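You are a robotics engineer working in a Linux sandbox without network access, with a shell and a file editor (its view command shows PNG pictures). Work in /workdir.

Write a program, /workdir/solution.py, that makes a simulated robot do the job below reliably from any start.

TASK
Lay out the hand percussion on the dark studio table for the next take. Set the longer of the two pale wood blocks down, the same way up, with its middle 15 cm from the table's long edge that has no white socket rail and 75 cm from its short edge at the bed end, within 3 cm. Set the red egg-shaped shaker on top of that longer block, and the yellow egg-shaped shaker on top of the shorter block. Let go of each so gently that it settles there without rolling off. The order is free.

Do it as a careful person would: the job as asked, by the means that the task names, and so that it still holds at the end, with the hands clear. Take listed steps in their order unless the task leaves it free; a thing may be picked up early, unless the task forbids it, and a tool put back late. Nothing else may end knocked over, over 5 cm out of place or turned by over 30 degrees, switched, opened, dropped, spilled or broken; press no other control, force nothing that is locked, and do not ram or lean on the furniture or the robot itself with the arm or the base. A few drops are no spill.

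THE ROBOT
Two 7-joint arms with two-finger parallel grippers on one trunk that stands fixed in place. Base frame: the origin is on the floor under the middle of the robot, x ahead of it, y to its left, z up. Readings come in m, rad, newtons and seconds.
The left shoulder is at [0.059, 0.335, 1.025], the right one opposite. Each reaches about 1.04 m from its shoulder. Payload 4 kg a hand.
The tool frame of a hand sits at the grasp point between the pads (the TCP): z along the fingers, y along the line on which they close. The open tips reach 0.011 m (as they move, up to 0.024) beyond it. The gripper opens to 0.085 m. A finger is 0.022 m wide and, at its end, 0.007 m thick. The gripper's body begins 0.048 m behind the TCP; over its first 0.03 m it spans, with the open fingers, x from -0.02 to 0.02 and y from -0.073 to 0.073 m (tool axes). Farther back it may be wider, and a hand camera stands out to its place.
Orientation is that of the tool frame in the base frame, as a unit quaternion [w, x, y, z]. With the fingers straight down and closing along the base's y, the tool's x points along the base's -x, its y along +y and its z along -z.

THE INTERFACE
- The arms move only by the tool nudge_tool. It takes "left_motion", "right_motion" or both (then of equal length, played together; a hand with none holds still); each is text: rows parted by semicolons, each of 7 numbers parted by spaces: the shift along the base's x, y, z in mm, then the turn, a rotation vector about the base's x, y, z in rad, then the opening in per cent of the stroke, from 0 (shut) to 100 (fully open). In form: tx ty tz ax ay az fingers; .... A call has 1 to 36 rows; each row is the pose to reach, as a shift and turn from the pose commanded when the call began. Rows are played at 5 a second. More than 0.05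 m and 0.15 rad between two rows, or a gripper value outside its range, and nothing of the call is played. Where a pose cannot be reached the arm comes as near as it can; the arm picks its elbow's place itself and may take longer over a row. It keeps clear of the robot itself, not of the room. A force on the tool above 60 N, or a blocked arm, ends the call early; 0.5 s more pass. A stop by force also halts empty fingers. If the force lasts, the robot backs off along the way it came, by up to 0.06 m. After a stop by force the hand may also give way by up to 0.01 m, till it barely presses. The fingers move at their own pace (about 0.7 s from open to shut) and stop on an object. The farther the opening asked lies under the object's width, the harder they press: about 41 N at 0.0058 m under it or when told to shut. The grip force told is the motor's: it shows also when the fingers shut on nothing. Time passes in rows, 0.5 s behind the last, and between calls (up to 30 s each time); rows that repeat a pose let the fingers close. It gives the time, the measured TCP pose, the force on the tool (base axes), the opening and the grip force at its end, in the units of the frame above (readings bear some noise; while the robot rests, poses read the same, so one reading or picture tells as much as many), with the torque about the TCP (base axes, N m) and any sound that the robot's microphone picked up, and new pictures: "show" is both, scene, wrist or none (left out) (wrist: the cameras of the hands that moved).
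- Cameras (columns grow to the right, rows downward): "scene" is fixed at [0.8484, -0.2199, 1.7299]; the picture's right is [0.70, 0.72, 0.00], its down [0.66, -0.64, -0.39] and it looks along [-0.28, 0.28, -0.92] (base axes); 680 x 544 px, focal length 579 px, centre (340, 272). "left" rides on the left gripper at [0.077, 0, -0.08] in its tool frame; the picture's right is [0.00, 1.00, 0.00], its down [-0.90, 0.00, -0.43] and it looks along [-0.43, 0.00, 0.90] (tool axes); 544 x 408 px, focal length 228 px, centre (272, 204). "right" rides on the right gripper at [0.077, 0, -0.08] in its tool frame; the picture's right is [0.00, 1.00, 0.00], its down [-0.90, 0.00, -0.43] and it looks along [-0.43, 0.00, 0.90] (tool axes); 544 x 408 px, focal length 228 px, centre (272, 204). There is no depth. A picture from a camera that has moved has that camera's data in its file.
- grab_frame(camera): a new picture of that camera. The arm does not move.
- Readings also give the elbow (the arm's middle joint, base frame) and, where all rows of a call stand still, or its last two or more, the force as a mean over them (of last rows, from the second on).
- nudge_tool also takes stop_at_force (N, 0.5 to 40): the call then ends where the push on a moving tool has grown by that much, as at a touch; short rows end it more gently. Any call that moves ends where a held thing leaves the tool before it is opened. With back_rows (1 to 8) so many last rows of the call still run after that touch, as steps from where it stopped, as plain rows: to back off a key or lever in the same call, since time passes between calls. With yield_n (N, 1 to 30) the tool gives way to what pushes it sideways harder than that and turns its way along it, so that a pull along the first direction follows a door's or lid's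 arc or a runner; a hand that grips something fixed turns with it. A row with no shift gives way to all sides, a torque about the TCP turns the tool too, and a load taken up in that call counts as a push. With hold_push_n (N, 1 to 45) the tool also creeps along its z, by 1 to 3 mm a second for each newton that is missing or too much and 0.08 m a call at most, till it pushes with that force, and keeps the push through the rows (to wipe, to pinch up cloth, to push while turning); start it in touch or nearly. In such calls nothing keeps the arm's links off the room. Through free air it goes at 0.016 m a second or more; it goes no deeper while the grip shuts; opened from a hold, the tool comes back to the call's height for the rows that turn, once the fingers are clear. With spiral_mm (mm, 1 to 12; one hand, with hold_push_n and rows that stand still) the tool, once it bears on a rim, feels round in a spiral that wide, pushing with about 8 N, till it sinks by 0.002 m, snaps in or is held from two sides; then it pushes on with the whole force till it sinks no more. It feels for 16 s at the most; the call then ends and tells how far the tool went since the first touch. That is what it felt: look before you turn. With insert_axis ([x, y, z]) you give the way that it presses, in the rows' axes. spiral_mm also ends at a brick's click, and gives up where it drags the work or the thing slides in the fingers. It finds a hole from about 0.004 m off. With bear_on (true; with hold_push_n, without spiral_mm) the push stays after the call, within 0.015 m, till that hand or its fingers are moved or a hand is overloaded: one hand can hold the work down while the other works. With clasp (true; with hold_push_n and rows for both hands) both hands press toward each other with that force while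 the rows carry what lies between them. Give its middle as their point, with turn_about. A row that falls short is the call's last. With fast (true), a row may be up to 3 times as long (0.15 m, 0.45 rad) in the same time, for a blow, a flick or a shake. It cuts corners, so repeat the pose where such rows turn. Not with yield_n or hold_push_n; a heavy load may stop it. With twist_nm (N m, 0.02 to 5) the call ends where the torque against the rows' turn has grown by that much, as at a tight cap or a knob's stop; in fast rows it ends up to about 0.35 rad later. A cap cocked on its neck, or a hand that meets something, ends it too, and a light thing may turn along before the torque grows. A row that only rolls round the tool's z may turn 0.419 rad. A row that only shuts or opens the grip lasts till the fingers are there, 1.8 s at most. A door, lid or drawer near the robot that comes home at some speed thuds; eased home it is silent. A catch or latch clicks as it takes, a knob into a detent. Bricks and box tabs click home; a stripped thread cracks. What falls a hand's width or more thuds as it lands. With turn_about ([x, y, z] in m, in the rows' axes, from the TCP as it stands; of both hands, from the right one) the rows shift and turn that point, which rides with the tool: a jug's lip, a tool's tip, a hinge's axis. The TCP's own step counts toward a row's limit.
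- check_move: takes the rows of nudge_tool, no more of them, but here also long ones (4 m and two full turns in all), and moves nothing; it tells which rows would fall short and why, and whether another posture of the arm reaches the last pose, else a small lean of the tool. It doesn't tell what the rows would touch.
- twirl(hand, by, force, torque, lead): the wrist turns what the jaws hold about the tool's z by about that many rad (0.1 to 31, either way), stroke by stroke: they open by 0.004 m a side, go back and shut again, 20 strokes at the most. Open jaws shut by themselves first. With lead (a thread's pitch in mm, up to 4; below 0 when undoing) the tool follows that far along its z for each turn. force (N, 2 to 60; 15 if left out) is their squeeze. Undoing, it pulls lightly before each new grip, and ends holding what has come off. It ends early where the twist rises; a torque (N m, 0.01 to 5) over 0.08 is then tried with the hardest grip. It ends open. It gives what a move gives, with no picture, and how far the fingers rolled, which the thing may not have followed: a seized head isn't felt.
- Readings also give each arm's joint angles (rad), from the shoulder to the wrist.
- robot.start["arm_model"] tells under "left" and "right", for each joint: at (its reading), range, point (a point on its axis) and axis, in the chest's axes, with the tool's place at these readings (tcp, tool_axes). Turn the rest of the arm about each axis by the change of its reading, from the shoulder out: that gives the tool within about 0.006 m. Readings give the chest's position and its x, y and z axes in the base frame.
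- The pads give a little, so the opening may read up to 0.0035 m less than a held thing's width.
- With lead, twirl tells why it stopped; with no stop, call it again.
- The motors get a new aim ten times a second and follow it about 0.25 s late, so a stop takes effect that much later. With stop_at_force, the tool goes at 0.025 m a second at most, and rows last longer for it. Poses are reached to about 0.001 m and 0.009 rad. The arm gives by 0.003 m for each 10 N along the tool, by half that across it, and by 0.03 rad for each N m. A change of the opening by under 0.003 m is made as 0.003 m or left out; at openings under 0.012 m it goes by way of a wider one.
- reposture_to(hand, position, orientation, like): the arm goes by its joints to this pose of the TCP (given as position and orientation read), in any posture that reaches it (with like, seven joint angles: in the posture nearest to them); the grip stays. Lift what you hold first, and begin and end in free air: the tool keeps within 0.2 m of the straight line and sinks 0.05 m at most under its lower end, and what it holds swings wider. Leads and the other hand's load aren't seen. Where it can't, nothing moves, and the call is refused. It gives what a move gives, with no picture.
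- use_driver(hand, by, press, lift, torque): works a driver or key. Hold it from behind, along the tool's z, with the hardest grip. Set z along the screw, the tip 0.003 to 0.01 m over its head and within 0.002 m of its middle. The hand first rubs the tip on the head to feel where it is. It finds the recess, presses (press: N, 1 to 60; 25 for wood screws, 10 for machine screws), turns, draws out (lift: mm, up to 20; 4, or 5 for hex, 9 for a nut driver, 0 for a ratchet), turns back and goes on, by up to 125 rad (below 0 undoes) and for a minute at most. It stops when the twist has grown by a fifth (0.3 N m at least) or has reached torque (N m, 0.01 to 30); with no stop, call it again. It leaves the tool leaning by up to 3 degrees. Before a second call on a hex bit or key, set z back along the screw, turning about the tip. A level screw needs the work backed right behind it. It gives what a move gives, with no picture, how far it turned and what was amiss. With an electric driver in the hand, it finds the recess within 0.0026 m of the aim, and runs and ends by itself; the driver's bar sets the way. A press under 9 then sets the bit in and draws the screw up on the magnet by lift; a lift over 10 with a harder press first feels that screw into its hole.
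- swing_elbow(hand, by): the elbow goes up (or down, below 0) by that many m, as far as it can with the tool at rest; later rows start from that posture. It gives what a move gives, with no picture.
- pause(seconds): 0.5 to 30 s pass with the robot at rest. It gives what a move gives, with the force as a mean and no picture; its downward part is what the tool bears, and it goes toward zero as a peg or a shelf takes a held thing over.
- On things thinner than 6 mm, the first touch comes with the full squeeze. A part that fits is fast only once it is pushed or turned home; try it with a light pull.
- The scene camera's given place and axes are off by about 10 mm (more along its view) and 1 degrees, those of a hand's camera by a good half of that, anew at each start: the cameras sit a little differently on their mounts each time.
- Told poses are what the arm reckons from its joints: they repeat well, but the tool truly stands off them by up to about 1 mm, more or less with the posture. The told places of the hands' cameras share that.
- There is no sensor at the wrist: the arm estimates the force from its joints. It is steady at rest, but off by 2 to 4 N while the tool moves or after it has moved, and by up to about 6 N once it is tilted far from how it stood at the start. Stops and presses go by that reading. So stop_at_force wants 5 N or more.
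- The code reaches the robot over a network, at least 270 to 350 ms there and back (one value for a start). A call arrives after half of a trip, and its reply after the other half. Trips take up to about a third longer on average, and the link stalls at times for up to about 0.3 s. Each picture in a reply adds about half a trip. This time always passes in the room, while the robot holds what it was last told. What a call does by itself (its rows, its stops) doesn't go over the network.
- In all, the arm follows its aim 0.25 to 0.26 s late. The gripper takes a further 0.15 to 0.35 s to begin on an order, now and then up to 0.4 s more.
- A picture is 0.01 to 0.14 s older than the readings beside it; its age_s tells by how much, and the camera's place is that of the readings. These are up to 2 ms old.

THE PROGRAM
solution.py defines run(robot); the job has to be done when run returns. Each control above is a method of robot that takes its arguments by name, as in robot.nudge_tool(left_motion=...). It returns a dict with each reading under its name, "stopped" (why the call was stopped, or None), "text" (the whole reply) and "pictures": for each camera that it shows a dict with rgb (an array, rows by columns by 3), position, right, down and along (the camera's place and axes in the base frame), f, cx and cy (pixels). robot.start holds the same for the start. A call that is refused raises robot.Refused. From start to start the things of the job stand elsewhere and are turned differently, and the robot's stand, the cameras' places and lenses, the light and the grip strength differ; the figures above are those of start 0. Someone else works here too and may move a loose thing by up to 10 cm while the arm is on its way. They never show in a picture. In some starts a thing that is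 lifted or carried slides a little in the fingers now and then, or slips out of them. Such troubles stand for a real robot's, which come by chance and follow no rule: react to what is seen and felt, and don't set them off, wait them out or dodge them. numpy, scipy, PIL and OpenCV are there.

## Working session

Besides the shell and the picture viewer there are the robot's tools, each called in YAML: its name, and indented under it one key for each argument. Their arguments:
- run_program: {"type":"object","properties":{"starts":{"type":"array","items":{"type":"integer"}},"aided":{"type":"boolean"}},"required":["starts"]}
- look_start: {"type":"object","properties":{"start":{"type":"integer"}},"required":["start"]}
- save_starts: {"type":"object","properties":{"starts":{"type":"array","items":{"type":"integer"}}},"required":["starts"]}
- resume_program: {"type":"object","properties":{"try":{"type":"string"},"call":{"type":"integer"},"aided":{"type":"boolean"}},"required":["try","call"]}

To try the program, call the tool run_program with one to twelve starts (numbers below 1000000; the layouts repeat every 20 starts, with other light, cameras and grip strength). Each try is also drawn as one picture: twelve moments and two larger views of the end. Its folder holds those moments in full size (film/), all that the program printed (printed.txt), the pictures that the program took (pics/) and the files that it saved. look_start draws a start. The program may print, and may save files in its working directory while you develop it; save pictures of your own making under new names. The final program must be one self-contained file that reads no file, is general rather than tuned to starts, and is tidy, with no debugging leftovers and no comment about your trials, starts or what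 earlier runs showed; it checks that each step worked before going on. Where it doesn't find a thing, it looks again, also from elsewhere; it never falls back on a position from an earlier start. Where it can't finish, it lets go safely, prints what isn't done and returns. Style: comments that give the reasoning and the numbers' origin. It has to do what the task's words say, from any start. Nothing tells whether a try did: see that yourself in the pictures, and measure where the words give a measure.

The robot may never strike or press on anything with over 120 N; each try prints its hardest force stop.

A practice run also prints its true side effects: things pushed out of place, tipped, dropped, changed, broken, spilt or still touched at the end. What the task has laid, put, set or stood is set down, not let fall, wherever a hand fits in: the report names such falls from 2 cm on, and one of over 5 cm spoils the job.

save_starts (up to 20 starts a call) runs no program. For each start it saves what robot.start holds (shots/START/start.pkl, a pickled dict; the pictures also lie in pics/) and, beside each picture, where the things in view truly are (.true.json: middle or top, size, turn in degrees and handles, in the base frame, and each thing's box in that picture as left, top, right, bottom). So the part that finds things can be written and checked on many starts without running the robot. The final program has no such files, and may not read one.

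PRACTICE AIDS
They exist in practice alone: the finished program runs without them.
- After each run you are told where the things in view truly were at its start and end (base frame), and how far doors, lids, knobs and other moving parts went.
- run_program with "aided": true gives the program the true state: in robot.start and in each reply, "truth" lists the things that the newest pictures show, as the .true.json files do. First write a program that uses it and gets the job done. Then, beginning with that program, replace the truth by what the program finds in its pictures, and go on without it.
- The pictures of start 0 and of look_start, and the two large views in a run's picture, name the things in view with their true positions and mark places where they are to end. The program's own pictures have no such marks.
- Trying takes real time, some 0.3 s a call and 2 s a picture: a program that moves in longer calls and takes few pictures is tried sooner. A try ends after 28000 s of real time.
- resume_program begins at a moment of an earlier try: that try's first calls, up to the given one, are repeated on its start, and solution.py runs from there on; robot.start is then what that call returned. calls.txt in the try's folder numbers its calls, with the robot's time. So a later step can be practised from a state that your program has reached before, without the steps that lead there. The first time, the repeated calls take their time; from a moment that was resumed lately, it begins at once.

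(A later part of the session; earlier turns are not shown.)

run_program:
  starts: [497,518,513,503,505,507,515,506,510,514,511,500]
  aided: false

```text
start 497: the program ran to its end; ended at 228 s after 86 calls; force stops 0; side effects: none; picture: runs/076_start497/film.png
truly, at the start (base frame, m): wood block middle [0.685, -0.492, 0.746], turned 20.0 degrees; studio table front top [0.73, 0.01, 0.725], turned 0.0 degrees; egg shaker middle [0.713, -0.11, 0.752], turned 12.0 degrees; egg shaker middle [0.62, 0.042, 0.752], turned -90.0 degrees; wood block middle [0.76, 0.205, 0.746], turned -82.0 degrees; egg shaker middle [0.67, 0.13, 0.752], turned 0.0 degrees
truly, at the end (base frame, m): wood block middle [0.747, 0.017, 0.746], turned 20.0 degrees; studio table front top [0.73, 0.01, 0.725], turned 0.0 degrees; egg shaker middle [0.747, 0.018, 0.795], turned 16.0 degrees; egg shaker middle [0.759, 0.205, 0.795], turned -92.0 degrees; wood block middle [0.76, 0.205, 0.746], turned -82.0 degrees; egg shaker middle [0.67, 0.13, 0.752], turned 0.0 degrees; rechargeable battery middle [0.897, -0.429, 0.735], turned -90.0 degrees; cassette middle [0.915, 0.39, 0.731], turned -86.0 degrees; rechargeable battery middle [0.925, -0.429, 0.735], turned -90.0 degrees; purple instrument cable plug middle [0.941, -0.335, 0.731], turned -91.0 degrees; drum machine step eight button middle [0.923, 0.512, 0.768], slid to -0.0 (shut 0.0, open 0.003); red patch cable plug middle [0.929, 0.236, 0.729], turned -91.0 degrees; purple instrument cable plug middle [0.941, -0.265, 0.731], turned 91.0 degrees; parts tray middle [0.925, -0.46, 0.734], turned -90.0 degrees; drum machine step seven button middle [0.923, 0.54, 0.768], slid to -0.0 (shut 0.0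, open 0.003); nine volt battery middle [0.925, -0.495, 0.737], turned 0.0 degrees
truly, parts that move: drum machine step eight button slides from 0 (shut) to 3 (open) mm: -0 at the start, -0 to -0 on the way, -0 at the end; drum machine step seven button slides from 0 (shut) to 3 (open) mm: -0 at the start, -0 to -0 on the way, -0 at the end; practice pad power button slides from 0 (shut) to 3 (open) mm: -0 at the start, -0 to -0 on the way, -0 at the end; drum machine step one button slides from 0 (shut) to 3 (open) mm: -0 at the start, -0 to -0 on the way, -0 at the end; drum machine step two button slides from 0 (shut) to 3 (open) mm: -0 at the start, -0 to -0 on the way, -0 at the end; drum machine step three button slides from 0 (shut) to 3 (open) mm: -0 at the start, -0 to -0 on the way, -0 at the end; drum machine step four button slides from 0 (shut) to 3 (open) mm: -0 at the start, -0 to -0 on the way, -0 at the end; drum machine step five button slides from 0 (shut) to 3 (open) mm: -0 at the start, -0 to -0 on the way, -0 at the end
done: the yellow egg is on the short block
done: the long block is at its place
done: the red egg is on the long block

start 518: the program ran to its end; ended at 206 s after 85 calls; force stops 0; side effects: none; picture: runs/076_start518/film.png
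truly, at the start (base frame, m): wood block middle [0.769, -0.469, 0.746], turned 20.0 degrees; studio table front top [0.78, -0.04, 0.725], turned 0.0 degrees; egg shaker middle [0.77, -0.293, 0.752], turned 119.0 degrees; egg shaker middle [0.816, 0.173, 0.752], turned 7.0 degrees; wood block middle [0.79, 0.25, 0.746], turned 0.0 degrees; egg shaker middle [0.72, 0.08, 0.752], turned 0.0 degrees
truly, at the end (base frame, m): wood block middle [0.8, -0.027, 0.746], turned 20.0 degrees; studio table front top [0.78, -0.04, 0.725], turned 0.0 degrees; egg shaker middle [0.801, -0.025, 0.795], turned 148.0 degrees; egg shaker middle [0.791, 0.249, 0.795], turned 8.0 degrees; wood block middle [0.79, 0.25, 0.746], turned 0.0 degrees; egg shaker middle [0.72, 0.08, 0.752], turned 0.0 degrees; cassette middle [0.965, 0.34, 0.731], turned -86.0 degrees; drum machine step eight button middle [0.973, 0.462, 0.768], slid to -0.0 (shut 0.0, open 0.003); rechargeable battery middle [0.947, -0.479, 0.735], turned -90.0 degrees; drum machine step seven button middle [0.973, 0.49, 0.768], slid to -0.0 (shut 0.0, open 0.003); purple instrument cable plug middle [0.991, -0.315, 0.731], turned 91.0 degrees
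truly, parts that move: drum machine step eight button slides from 0 (shut) to 3 (open) mm: -0 at the start, -0 to -0 on the way, -0 at the end; drum machine step seven button slides from 0 (shut) to 3 (open) mm: -0 at the start, -0 to -0 on the way, -0 at the end; drum machine step six button slides from 0 (shut) to 3 (open) mm: -0 at the start, -0 to -0 on the way, -0 at the end; drum machine step five button slides from 0 (shut) to 3 (open) mm: -0 at the start, -0 to -0 on the way, -0 at the end; drum machine fill button slides from 0 (shut) to 3 (open) mm: -0 at the start, -0 to -0 on the way, -0 at the end; practice pad power button slides from 0 (shut) to 3 (open) mm: -0 at the start, -0 to -0 on the way, -0 at the end; drum machine step one button slides from 0 (shut) to 3 (open) mm: -0 at the start, -0 to -0 on the way, -0 at the end; drum machine step two button slides from 0 (shut) to 3 (open) mm: -0 at the start, -0 to -0 on the way, -0 at the end
done: the yellow egg is on the short block
done: the long block is at its place
done: the red egg is on the long block

start 513: the program ran to its end; ended at 174 s after 68 calls; force stops 0; side effects: none; picture: runs/076_start513/film.png
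truly, at the start (base frame, m): wood block middle [0.733, -0.065, 0.746], turned 20.0 degrees; studio table front top [0.78, 0.06, 0.725], turned 0.0 degrees; egg shaker middle [0.865, -0.148, 0.752], turned 146.0 degrees; egg shaker middle [0.669, 0.083, 0.752], turned -15.0 degrees; wood block middle [0.807, 0.456, 0.746], turned -108.0 degrees; egg shaker middle [0.72, 0.18, 0.752], turned 0.0 degrees
truly, at the end (base frame, m): wood block middle [0.8, 0.065, 0.746], turned 20.0 degrees; studio table front top [0.78, 0.06, 0.725], turned 0.0 degrees; egg shaker middle [0.8, 0.066, 0.795], turned 147.0 degrees; egg shaker middle [0.807, 0.456, 0.795], turned -16.0 degrees; wood block middle [0.807, 0.456, 0.746], turned -107.0 degrees; egg shaker middle [0.72, 0.18, 0.752], turned 0.0 degrees; rechargeable battery middle [0.947, -0.379, 0.735], turned -90.0 degrees; rechargeable battery middle [0.975, -0.379, 0.735], turned -90.0 degrees; red patch cable plug middle [0.979, 0.286, 0.729], turned -91.0 degrees; cassette middle [0.965, 0.44, 0.731], turned -86.0 degrees; parts tray middle [0.975, -0.41, 0.734], turned -90.0 degrees; nine volt battery middle [0.975, -0.445, 0.737], turned 0.0 degrees
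truly, parts that move: drum machine step three button slides from 0 (shut) to 3 (open) mm: -0 at the start, -0 to -0 on the way, -0 at the end; drum machine step four button slides from 0 (shut) to 3 (open) mm: -0 at the start, -0 to -0 on the way, -0 at the end; drum machine step two button slides from 0 (shut) to 3 (open) mm: -0 at the start, -0 to -0 on the way, -0 at the end; drum machine step five button slides from 0 (shut) to 3 (open) mm: -0 at the start, -0 to -0 on the way, -0 at the end; drum machine step one button slides from 0 (shut) to 3 (open) mm: -0 at the start, -0 to -0 on the way, -0 at the end; drum machine step six button slides from 0 (shut) to 3 (open) mm: -0 at the start, -0 to -0 on the way, -0 at the end; practice pad power button slides from 0 (shut) to 3 (open) mm: -0 at the start, -0 to -0 on the way, -0 at the end; drum machine step seven button slides from 0 (shut) to 3 (open) mm: -0 at the start, -0 to -0 on the way, -0 at the end
done: the yellow egg is on the short block
done: the long block is at its place
done: the red egg is on the long block

start 503: the program ran to its end; ended at 248 s after 109 calls; force stops 0; side effects: none; picture: runs/076_start503/film.png
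truly, at the start (base frame, m): wood block middle [0.762, -0.239, 0.746], turned 20.0 degrees; studio table front top [0.78, 0.01, 0.725], turned 0.0 degrees; egg shaker middle [0.705, -0.129, 0.752], turned 160.0 degrees; egg shaker middle [0.888, 0.145, 0.752], turned -84.0 degrees; wood block middle [0.862, 0.385, 0.746], turned -110.0 degrees; egg shaker middle [0.72, 0.13, 0.752], turned 0.0 degrees
truly, at the end (base frame, m): wood block middle [0.8, 0.017, 0.746], turned 20.0 degrees; studio table front top [0.78, 0.01, 0.725], turned 0.0 degrees; egg shaker middle [0.801, 0.017, 0.795], turned 152.0 degrees; egg shaker middle [0.863, 0.385, 0.795], turned -83.0 degrees; wood block middle [0.862, 0.385, 0.746], turned -110.0 degrees; egg shaker middle [0.72, 0.13, 0.752], turned 0.0 degrees; rechargeable battery middle [0.947, -0.429, 0.735], turned -90.0 degrees; cassette middle [0.965, 0.39, 0.731], turned -86.0 degrees; rechargeable battery middle [0.975, -0.429, 0.735], turned -90.0 degrees; purple instrument cable plug middle [0.991, -0.335, 0.731], turned -91.0 degrees
truly, parts that move: drum machine step eight button slides from 0 (shut) to 3 (open) mm: -0 at the start, -0 to -0 on the way, -0 at the end; drum machine step seven button slides from 0 (shut) to 3 (open) mm: -0 at the start, -0 to -0 on the way, -0 at the end; drum machine step six button slides from 0 (shut) to 3 (open) mm: -0 at the start, -0 to -0 on the way, -0 at the end; drum machine fill button slides from 0 (shut) to 3 (open) mm: -0 at the start, -0 to -0 on the way, -0 at the end; practice pad power button slides from 0 (shut) to 3 (open) mm: -0 at the start, -0 to -0 on the way, -0 at the end; drum machine step one button slides from 0 (shut) to 3 (open) mm: -0 at the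 start, -0 to -0 on the way, -0 at the end; drum machine step two button slides from 0 (shut) to 3 (open) mm: -0 at the start, -0 to -0 on the way, -0 at the end; drum machine step three button slides from 0 (shut) to 3 (open) mm: -0 at the start, -0 to -0 on the way, -0 at the end
the red egg has slid in the fingers and is set down beside its block
done: the yellow egg is on the short block
done: the long block is at its place
done: the red egg is on the long block

start 505: the program ran to its end; ended at 328 s after 135 calls; force stops 0; side effects: none; picture: runs/076_start505/film.png
truly, at the start (base frame, m): wood block middle [0.761, -0.389, 0.746], turned 20.0 degrees; studio table front top [0.78, 0.01, 0.725], turned 0.0 degrees; egg shaker middle [0.898, -0.141, 0.752], turned -70.0 degrees; egg shaker middle [0.671, 0.222, 0.752], turned 47.0 degrees; wood block middle [0.836, 0.224, 0.746], turned 70.0 degrees; egg shaker middle [0.72, 0.13, 0.752], turned 0.0 degrees
truly, at the end (base frame, m): wood block middle [0.798, 0.02, 0.746], turned 19.0 degrees; studio table front top [0.78, 0.01, 0.725], turned 0.0 degrees; egg shaker middle [0.797, 0.02, 0.795], turned -29.0 degrees; egg shaker middle [0.837, 0.224, 0.795], turned 43.0 degrees; wood block middle [0.836, 0.224, 0.746], turned 70.0 degrees; egg shaker middle [0.72, 0.13, 0.752], turned 0.0 degrees; rechargeable battery middle [0.947, -0.429, 0.735], turned -90.0 degrees; cassette middle [0.965, 0.39, 0.731], turned -86.0 degrees; rechargeable battery middle [0.975, -0.429, 0.735], turned -90.0 degrees; purple instrument cable plug middle [0.991, -0.335, 0.731], turned -91.0 degrees
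truly, parts that move: practice pad power button slides from 0 (shut) to 3 (open) mm: -0 at the start, -0 to -0 on the way, -0 at the end; drum machine step one button slides from 0 (shut) to 3 (open) mm: -0 at the start, -0 to -0 on the way, -0 at the end; drum machine step two button slides from 0 (shut) to 3 (open) mm: -0 at the start, -0 to -0 on the way, -0 at the end; drum machine step three button slides from 0 (shut) to 3 (open) mm: -0 at the start, -0 to -0 on the way, -0 at the end; drum machine step four button slides from 0 (shut) to 3 (open) mm: -0 at the start, -0 to -0 on the way, -0 at the end; drum machine step five button slides from 0 (shut) to 3 (open) mm: -0 at the start, -0 to -0 on the way, -0 at the end; drum machine step six button slides from 0 (shut) to 3 (open) mm: -0 at the start, -0 to -0 on the way, -0 at the end; drum machine step seven button slides from 0 (shut) to 3 (open) mm: -0 at the start, -0 to -0 on the way, -0 at the end
the yellow egg has slid in the fingers and is set down beside its block
the long block is not where it was
done: the yellow egg is on the short block
done: the long block is at its place
done: the red egg is on the long block

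start 507: the program ran to its end; ended at 276 s after 118 calls; force stops 0; side effects: none; picture: runs/076_start507/film.png
truly, at the start (base frame, m): wood block middle [0.717, -0.397, 0.746], turned 20.0 degrees; studio table front top [0.78, 0.01, 0.725], turned 0.0 degrees; egg shaker middle [0.743, -0.277, 0.752], turned 136.0 degrees; egg shaker middle [0.805, 0.202, 0.752], turned -179.0 degrees; wood block middle [0.715, 0.28, 0.746], turned 108.0 degrees; egg shaker middle [0.72, 0.13, 0.752], turned 0.0 degrees
truly, at the end (base frame, m): wood block middle [0.802, 0.02, 0.746], turned 20.0 degrees; studio table front top [0.78, 0.01, 0.725], turned 0.0 degrees; egg shaker middle [0.803, 0.02, 0.786], turned 14.0 degrees; egg shaker middle [0.716, 0.28, 0.795], turned -178.0 degrees; wood block middle [0.715, 0.28, 0.746], turned 108.0 degrees; egg shaker middle [0.72, 0.13, 0.752], turned 0.0 degrees; rechargeable battery middle [0.947, -0.429, 0.735], turned -90.0 degrees; cassette middle [0.965, 0.39, 0.731], turned -86.0 degrees; rechargeable battery middle [0.975, -0.429, 0.735], turned -90.0 degrees; purple instrument cable plug middle [0.991, -0.335, 0.731], turned -91.0 degrees
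truly, parts that move: practice pad power button slides from 0 (shut) to 3 (open) mm: -0 at the start, -0 to -0 on the way, -0 at the end; drum machine step one button slides from 0 (shut) to 3 (open) mm: -0 at the start, -0 to -0 on the way, -0 at the end; drum machine step two button slides from 0 (shut) to 3 (open) mm: -0 at the start, -0 to -0 on the way, -0 at the end; drum machine step three button slides from 0 (shut) to 3 (open) mm: -0 at the start, -0 to -0 on the way, -0 at the end; drum machine step four button slides from 0 (shut) to 3 (open) mm: -0 at the start, -0 to -0 on the way, -0 at the end; drum machine step five button slides from 0 (shut) to 3 (open) mm: -0 at the start, -0 to -0 on the way, -0 at the end; drum machine step six button slides from 0 (shut) to 3 (open) mm: -0 at the start, -0 to -0 on the way, -0 at the end; drum machine step seven button slides from 0 (shut) to 3 (open) mm: -0 at the start, -0 to -0 on the way, -0 at the end
the long block has moved
the long block has moved
the red egg has slid in the fingers and is set down beside its block
done: the yellow egg is on the short block
done: the long block is at its place
done: the red egg is on the long block

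start 515: the program ran to its end; ended at 339 s after 147 calls; force stops 0; side effects: none; picture: runs/076_start515/film.png
truly, at the start (base frame, m): wood block middle [0.778, -0.235, 0.746], turned 20.0 degrees; studio table front top [0.78, 0.01, 0.725], turned 0.0 degrees; egg shaker middle [0.898, -0.133, 0.752], turned 164.0 degrees; egg shaker middle [0.785, 0.198, 0.752], turned -103.0 degrees; wood block middle [0.688, 0.454, 0.746], turned -117.0 degrees; egg shaker middle [0.72, 0.13, 0.752], turned 0.0 degrees
truly, at the end (base frame, m): wood block middle [0.802, 0.02, 0.746], turned 19.0 degrees; studio table front top [0.78, 0.01, 0.725], turned 0.0 degrees; egg shaker middle [0.803, 0.022, 0.795], turned -168.0 degrees; egg shaker middle [0.688, 0.453, 0.795], turned -106.0 degrees; wood block middle [0.688, 0.454, 0.746], turned -117.0 degrees; egg shaker middle [0.72, 0.13, 0.752], turned 0.0 degrees; rechargeable battery middle [0.947, -0.429, 0.735], turned -90.0 degrees; cassette middle [0.965, 0.39, 0.731], turned -86.0 degrees; rechargeable battery middle [0.975, -0.429, 0.735], turned -90.0 degrees; purple instrument cable plug middle [0.991, -0.335, 0.731], turned -91.0 degrees
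truly, parts that move: drum machine step eight button slides from 0 (shut) to 3 (open) mm: -0 at the start, -0 to -0 on the way, -0 at the end; drum machine step seven button slides from 0 (shut) to 3 (open) mm: -0 at the start, -0 to -0 on the way, -0 at the end; practice pad power button slides from 0 (shut) to 3 (open) mm: -0 at the start, -0 to -0 on the way, -0 at the end; drum machine step one button slides from 0 (shut) to 3 (open) mm: -0 at the start, -0 to -0 on the way, -0 at the end; drum machine step two button slides from 0 (shut) to 3 (open) mm: -0 at the start, -0 to -0 on the way, -0 at the end; drum machine step three button slides from 0 (shut) to 3 (open) mm: -0 at the start, -0 to -0 on the way, -0 at the end; drum machine step four button slides from 0 (shut) to 3 (open) mm: -0 at the start, -0 to -0 on the way, -0 at the end; drum machine step five button slides from 0 (shut) to 3 (open) mm: -0 at the start, -0 to -0 on the way, -0 at the end
the yellow egg has slid in the fingers and is set down beside its block
the long block is not in the fingers
the red egg has slid in the fingers and is set down beside its block
done: the yellow egg is on the short block
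done: the long block is at its place
done: the red egg is on the long block

start 506: the program ran to its end; ended at 262 s after 107 calls; force stops 0; side effects: none; picture: runs/076_start506/film.png
truly, at the start (base frame, m): wood block middle [0.696, -0.202, 0.746], turned 20.0 degrees; studio table front top [0.73, 0.06, 0.725], turned 0.0 degrees; egg shaker middle [0.814, -0.07, 0.752], turned 104.0 degrees; egg shaker middle [0.79, 0.281, 0.752], turned -79.0 degrees; wood block middle [0.643, 0.395, 0.746], turned 76.0 degrees; egg shaker middle [0.67, 0.18, 0.752], turned 0.0 degrees
truly, at the end (base frame, m): wood block middle [0.751, 0.068, 0.746], turned 20.0 degrees; studio table front top [0.73, 0.06, 0.725], turned 0.0 degrees; egg shaker middle [0.751, 0.07, 0.795], turned 102.0 degrees; egg shaker middle [0.642, 0.396, 0.795], turned -78.0 degrees; wood block middle [0.643, 0.395, 0.746], turned 76.0 degrees; egg shaker middle [0.67, 0.18, 0.752], turned 0.0 degrees; rechargeable battery middle [0.897, -0.379, 0.735], turned -90.0 degrees; rechargeable battery middle [0.925, -0.379, 0.735], turned -90.0 degrees; red patch cable plug middle [0.929, 0.286, 0.729], turned -91.0 degrees; cassette middle [0.915, 0.44, 0.731], turned -86.0 degrees; parts tray middle [0.925, -0.41, 0.734], turned -90.0 degrees; nine volt battery middle [0.925, -0.445, 0.737], turned 0.0 degrees; purple instrument cable plug middle [0.941, -0.285, 0.731], turned -91.0 degrees; red patch cable plug middle [0.929, 0.234, 0.729], turned 90.0 degrees; alkaline battery middle [0.953, -0.379, 0.735], turned -90.0 degrees; purple instrument cable plug middle [0.941, -0.215, 0.731], turned 91.0 degrees
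truly, parts that move: drum machine step three button slides from 0 (shut) to 3 (open) mm: -0 at the start, -0 to -0 on the way, -0 at the end; drum machine step four button slides from 0 (shut) to 3 (open) mm: -0 at the start, -0 to -0 on the way, -0 at the end; drum machine step two button slides from 0 (shut) to 3 (open) mm: -0 at the start, -0 to -0 on the way, -0 at the end; drum machine step five button slides from 0 (shut) to 3 (open) mm: -0 at the start, -0 to -0 on the way, -0 at the end; drum machine step one button slides from 0 (shut) to 3 (open) mm: -0 at the start, -0 to -0 on the way, -0 at the end; practice pad power button slides from 0 (shut) to 3 (open) mm: -0 at the start, -0 to -0 on the way, -0 at the end; drum machine step six button slides from 0 (shut) to 3 (open) mm: -0 at the start, -0 to -0 on the way, -0 at the end; drum machine step seven button slides from 0 (shut) to 3 (open) mm: -0 at the start, -0 to -0 on the way, -0 at the end
the red egg has slid in the fingers and is set down beside its block
done: the yellow egg is on the short block
done: the long block is at its place
done: the red egg is on the long block

start 510: the program ran to its end; ended at 166 s after 69 calls; force stops 0; side effects: none; picture: runs/076_start510/film.png
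truly, at the start (base frame, m): wood block middle [0.838, -0.22, 0.746], turned 20.0 degrees; studio table front top [0.78, -0.04, 0.725], turned 0.0 degrees; egg shaker middle [0.672, -0.208, 0.752], turned -28.0 degrees; egg shaker middle [0.825, 0.156, 0.752], turned 109.0 degrees; wood block middle [0.829, 0.484, 0.746], turned 91.0 degrees; egg shaker middle [0.72, 0.08, 0.752], turned 0.0 degrees
truly, at the end (base frame, m): wood block middle [0.801, -0.027, 0.746], turned 20.0 degrees; studio table front top [0.78, -0.04, 0.725], turned 0.0 degrees; egg shaker middle [0.801, -0.027, 0.795], turned 1.0 degrees; egg shaker middle [0.83, 0.484, 0.795], turned 108.0 degrees; wood block middle [0.829, 0.484, 0.746], turned 91.0 degrees; egg shaker middle [0.72, 0.08, 0.752], turned 0.0 degrees; cassette middle [0.965, 0.34, 0.731], turned -86.0 degrees; drum machine step eight button middle [0.973, 0.462, 0.768], slid to -0.0 (shut 0.0, open 0.003); rechargeable battery middle [0.947, -0.479, 0.735], turned -90.0 degrees; drum machine step seven button middle [0.973, 0.49, 0.768], slid to -0.0 (shut 0.0, open 0.003); purple instrument cable plug middle [0.991, -0.315, 0.731], turned 91.0 degrees
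truly, parts that move: drum machine step eight button slides from 0 (shut) to 3 (open) mm: -0 at the start, -0 to -0 on the way, -0 at the end; drum machine step seven button slides from 0 (shut) to 3 (open) mm: -0 at the start, -0 to -0 on the way, -0 at the end; drum machine step six button slides from 0 (shut) to 3 (open) mm: -0 at the start, -0 to -0 on the way, -0 at the end; drum machine step five button slides from 0 (shut) to 3 (open) mm: -0 at the start, -0 to -0 on the way, -0 at the end; drum machine fill button slides from 0 (shut) to 3 (open) mm: -0 at the start, -0 to -0 on the way, -0 at the end; practice pad power button slides from 0 (shut) to 3 (open) mm: -0 at the start, -0 to -0 on the way, -0 at the end; drum machine step one button slides from 0 (shut) to 3 (open) mm: -0 at the start, -0 to -0 on the way, -0 at the end; drum machine step two button slides from 0 (shut) to 3 (open) mm: -0 at the start, -0 to -0 on the way, -0 at the end
done: the yellow egg is on the short block
done: the long block is at its place
done: the red egg is on the long block

start 514: the program ran to its end; ended at 202 s after 88 calls; force stops 0; side effects: none; picture: runs/076_start514/film.png
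truly, at the start (base frame, m): wood block middle [0.685, -0.372, 0.746], turned 20.0 degrees; studio table front top [0.68, 0.01, 0.725], turned 0.0 degrees; egg shaker middle [0.571, -0.199, 0.752], turned -41.0 degrees; egg shaker middle [0.698, 0.373, 0.752], turned 93.0 degrees; wood block middle [0.66, 0.235, 0.746], turned 32.0 degrees; egg shaker middle [0.62, 0.13, 0.752], turned 0.0 degrees; rechargeable battery middle [0.847, -0.429, 0.735], turned -90.0 degrees; purple instrument cable plug middle [0.891, -0.265, 0.731], turned 91.0 degrees; purple instrument cable plug middle [0.891, -0.335, 0.731], turned -91.0 degrees; green patch cable plug middle [0.879, -0.187, 0.729], turned -91.0 degrees; rechargeable battery middle [0.875, -0.429, 0.735], turned -90.0 degrees; green patch cable plug middle [0.879, -0.143, 0.729], turned -92.0 degrees; parts tray middle [0.875, -0.46, 0.734], turned -90.0 degrees; alkaline battery middle [0.903, -0.429, 0.735], turned -90.0 degrees; nine volt battery middle [0.875, -0.495, 0.737], turned 0.0 degrees
truly, at the end (base frame, m): wood block middle [0.7, 0.018, 0.746], turned 20.0 degrees; studio table front top [0.68, 0.01, 0.725], turned 0.0 degrees; egg shaker middle [0.701, 0.017, 0.795], turned -48.0 degrees; egg shaker middle [0.66, 0.235, 0.795], turned 93.0 degrees; wood block middle [0.66, 0.235, 0.746], turned 32.0 degrees; egg shaker middle [0.62, 0.13, 0.752], turned 0.0 degrees; rechargeable battery middle [0.847, -0.429, 0.735], turned -90.0 degrees; cassette middle [0.865, 0.39, 0.731], turned -86.0 degrees; purple instrument cable plug middle [0.891, -0.335, 0.731], turned -91.0 degrees; rechargeable battery middle [0.875, -0.429, 0.735], turned -90.0 degrees; purple instrument cable plug middle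 [0.891, -0.265, 0.731], turned 91.0 degrees; red patch cable plug middle [0.879, 0.236, 0.729], turned -91.0 degrees; parts tray middle [0.875, -0.46, 0.734], turned -90.0 degrees; alkaline battery middle [0.903, -0.429, 0.735], turned -90.0 degrees; nine volt battery middle [0.875, -0.495, 0.737], turned 0.0 degrees; green patch cable plug middle [0.879, -0.187, 0.729], turned -91.0 degrees
truly, parts that move: drum machine step eight button slides from 0 (shut) to 3 (open) mm: -0 at the start, -0 to -0 on the way, -0 at the end; drum machine step seven button slides from 0 (shut) to 3 (open) mm: -0 at the start, -0 to -0 on the way, -0 at the end; practice pad power button slides from 0 (shut) to 3 (open) mm: -0 at the start, -0 to -0 on the way, -0 at the end; drum machine step six button slides from 0 (shut) to 3 (open) mm: -0 at the start, -0 to -0 on the way, -0 at the end; drum machine step five button slides from 0 (shut) to 3 (open) mm: -0 at the start, -0 to -0 on the way, -0 at the end; drum machine step four button slides from 0 (shut) to 3 (open) mm: -0 at the start, -0 to -0 on the way, -0 at the end; drum machine step three button slides from 0 (shut) to 3 (open) mm: -0 at the start, -0 to -0 on the way, -0 at the end; drum machine fill button slides from 0 (shut) to 3 (open) mm: -0 at the start, -0 to -0 on the way, -0 at the end
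done: the yellow egg is on the short block
done: the long block is at its place
done: the red egg is on the long block

start 511: the program ran to its end; ended at 205 s after 85 calls; force stops 0; side effects: none; picture: runs/076_start511/film.png
truly, at the start (base frame, m): wood block middle [0.757, -0.275, 0.746], turned 20.0 degrees; studio table front top [0.73, 0.01, 0.725], turned 0.0 degrees; egg shaker middle [0.724, -0.164, 0.752], turned 45.0 degrees; egg shaker middle [0.742, 0.218, 0.752], turned -116.0 degrees; wood block middle [0.784, 0.392, 0.746], turned -88.0 degrees; egg shaker middle [0.67, 0.13, 0.752], turned 0.0 degrees; rechargeable battery middle [0.897, -0.429, 0.735], turned -90.0 degrees
truly, at the end (base frame, m): wood block middle [0.748, 0.018, 0.746], turned 20.0 degrees; studio table front top [0.73, 0.01, 0.725], turned 0.0 degrees; egg shaker middle [0.747, 0.018, 0.795], turned 45.0 degrees; egg shaker middle [0.784, 0.392, 0.795], turned -118.0 degrees; wood block middle [0.784, 0.392, 0.746], turned -87.0 degrees; egg shaker middle [0.67, 0.13, 0.752], turned 0.0 degrees; rechargeable battery middle [0.897, -0.429, 0.735], turned -90.0 degrees; cassette middle [0.915, 0.39, 0.731], turned -86.0 degrees; rechargeable battery middle [0.925, -0.429, 0.735], turned -90.0 degrees; purple instrument cable plug middle [0.941, -0.335, 0.731], turned -91.0 degrees; drum machine step eight button middle [0.923, 0.512, 0.768], slid to -0.0 (shut 0.0, open 0.003); red patch cable plug middle [0.929, 0.236, 0.729], turned -91.0 degrees; purple instrument cable plug middle [0.941, -0.265, 0.731], turned 91.0 degrees; parts tray middle [0.925, -0.46, 0.734], turned -90.0 degrees; drum machine step seven button middle [0.923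, 0.54, 0.768], slid to -0.0 (shut 0.0, open 0.003); nine volt battery middle [0.925, -0.495, 0.737], turned 0.0 degrees
truly, parts that move: drum machine step eight button slides from 0 (shut) to 3 (open) mm: -0 at the start, -0 to -0 on the way, -0 at the end; drum machine step seven button slides from 0 (shut) to 3 (open) mm: -0 at the start, -0 to -0 on the way, -0 at the end; drum machine step six button slides from 0 (shut) to 3 (open) mm: -0 at the start, -0 to -0 on the way, -0 at the end; practice pad power button slides from 0 (shut) to 3 (open) mm: -0 at the start, -0 to -0 on the way, -0 at the end; drum machine step one button slides from 0 (shut) to 3 (open) mm: -0 at the start, -0 to -0 on the way, -0 at the end; drum machine step two button slides from 0 (shut) to 3 (open) mm: -0 at the start, -0 to -0 on the way, -0 at the end; drum machine step three button slides from 0 (shut) to 3 (open) mm: -0 at the start, -0 to -0 on the way, -0 at the end; drum machine step four button slides from 0 (shut) to 3 (open) mm: -0 at the start, -0 to -0 on the way, -0 at the end
done: the yellow egg is on the short block
done: the long block is at its place
done: the red egg is on the long block

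start 500: the program ran to its end; ended at 243 s after 101 calls; force stops 0; side effects: none; picture: runs/076_start500/film.png
truly, at the start (base frame, m): wood block middle [0.697, -0.288, 0.746], turned 20.0 degrees; studio table front top [0.73, 0.01, 0.725], turned 0.0 degrees; egg shaker middle [0.692, -0.166, 0.752], turned -46.0 degrees; egg shaker middle [0.853, 0.191, 0.752], turned 40.0 degrees; wood block middle [0.73, 0.411, 0.746], turned 25.0 degrees; egg shaker middle [0.67, 0.13, 0.752], turned 0.0 degrees
truly, at the end (base frame, m): wood block middle [0.75, 0.021, 0.746], turned 21.0 degrees; studio table front top [0.73, 0.01, 0.725], turned 0.0 degrees; egg shaker middle [0.75, 0.021, 0.795], turned -46.0 degrees; egg shaker middle [0.73, 0.411, 0.795], turned 40.0 degrees; wood block middle [0.73, 0.411, 0.746], turned 25.0 degrees; egg shaker middle [0.67, 0.13, 0.752], turned 0.0 degrees; rechargeable battery middle [0.897, -0.429, 0.735], turned -90.0 degrees; cassette middle [0.915, 0.39, 0.731], turned -86.0 degrees; rechargeable battery middle [0.925, -0.429, 0.735], turned -90.0 degrees; purple instrument cable plug middle [0.941, -0.335, 0.731], turned -91.0 degrees; drum machine step eight button middle [0.923, 0.512, 0.768], slid to -0.0 (shut 0.0, open 0.003); purple instrument cable plug middle [0.941, -0.265, 0.731], turned 91.0 degrees; red patch cable plug middle [0.929, 0.236, 0.729], turned -91.0 degrees; parts tray middle [0.925, -0.46, 0.734], turned -90.0 degrees; drum machine step seven button middle [0.923, 0.54, 0.768], slid to -0.0 (shut 0.0, open 0.003); green patch cable plug middle [0.929, -0.187, 0.729], turned -91.0 degrees
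truly, parts that move: drum machine step eight button slides from 0 (shut) to 3 (open) mm: -0 at the start, -0 to -0 on the way, -0 at the end; drum machine step seven button slides from 0 (shut) to 3 (open) mm: -0 at the start, -0 to -0 on the way, -0 at the end; drum machine step six button slides from 0 (shut) to 3 (open) mm: -0 at the start, -0 to -0 on the way, -0 at the end; drum machine fill button slides from 0 (shut) to 3 (open) mm: -0 at the start, -0 to -0 on the way, -0 at the end; drum machine step five button slides from 0 (shut) to 3 (open) mm: -0 at the start, -0 to -0 on the way, -0 at the end; practice pad power button slides from 0 (shut) to 3 (open) mm: -0 at the start, -0 to -0 on the way, -0 at the end; drum machine step one button slides from 0 (shut) to 3 (open) mm: -0 at the start, -0 to -0 on the way, -0 at the end; drum machine step two button slides from 0 (shut) to 3 (open) mm: -0 at the start, -0 to -0 on the way, -0 at the end
the long block is not in the fingers
done: the yellow egg is on the short block
done: the long block is at its place
done: the red egg is on the long block
```

View /workdir/runs/076_start507/film.png

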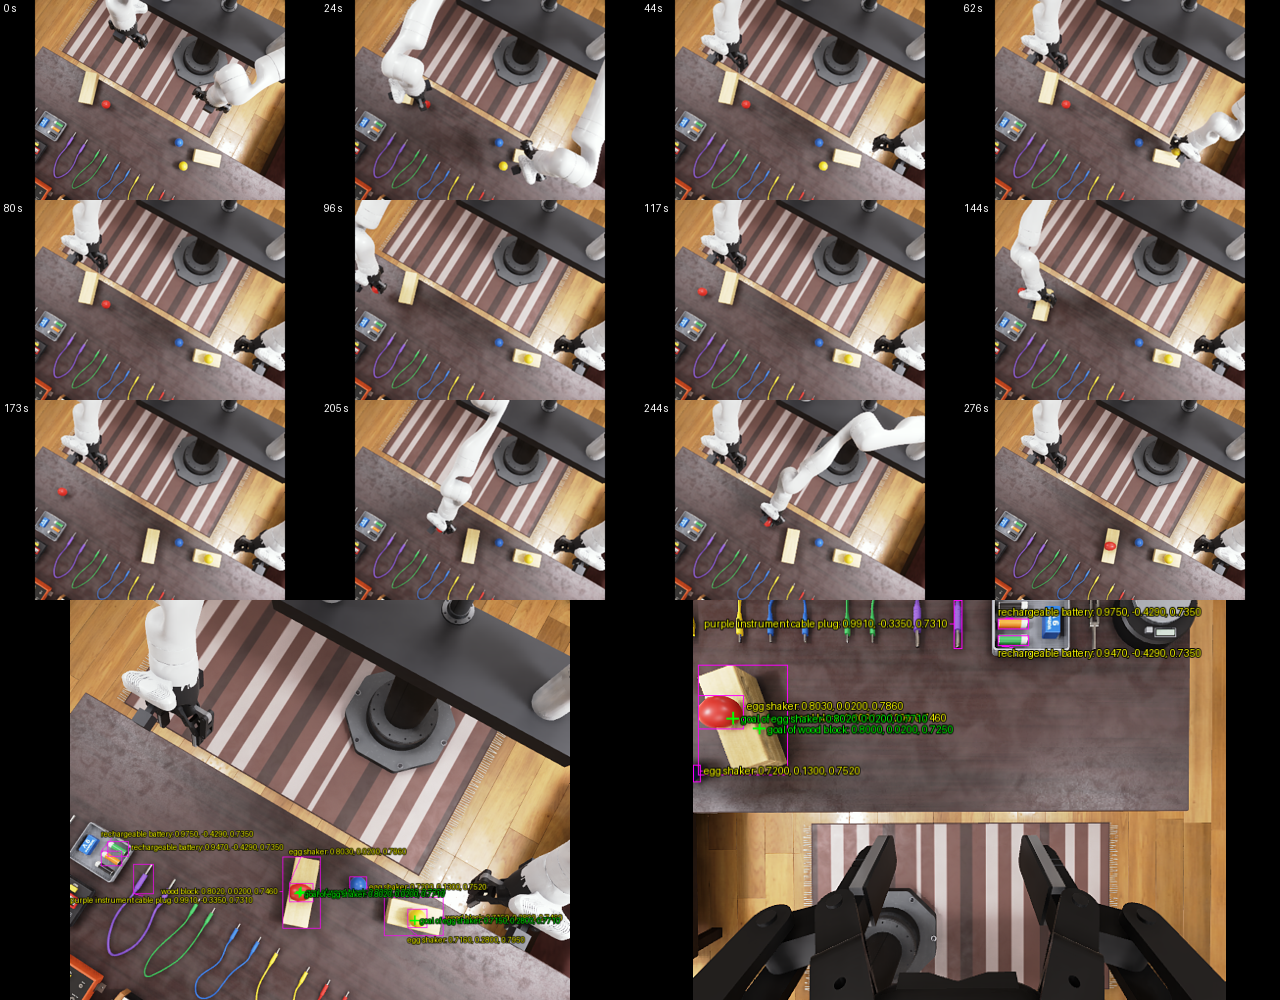

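```bash
cd /workdir && cmp solution.py dev/v076.py && echo same && python3 -m py_compile solution.py && wc -l solution.py && ls runs/076_start507 && cat runs/076_start507/printed.txt | tail -40
```

```text
same
1378 solution.py
calls.txt
film
film.png
pics
printed.txt
solution.py
the long block has moved
the long block has moved
the red egg has slid in the fingers and is set down beside its block
done: the yellow egg is on the short block
done: the long block is at its place
done: the red egg is on the long block
```

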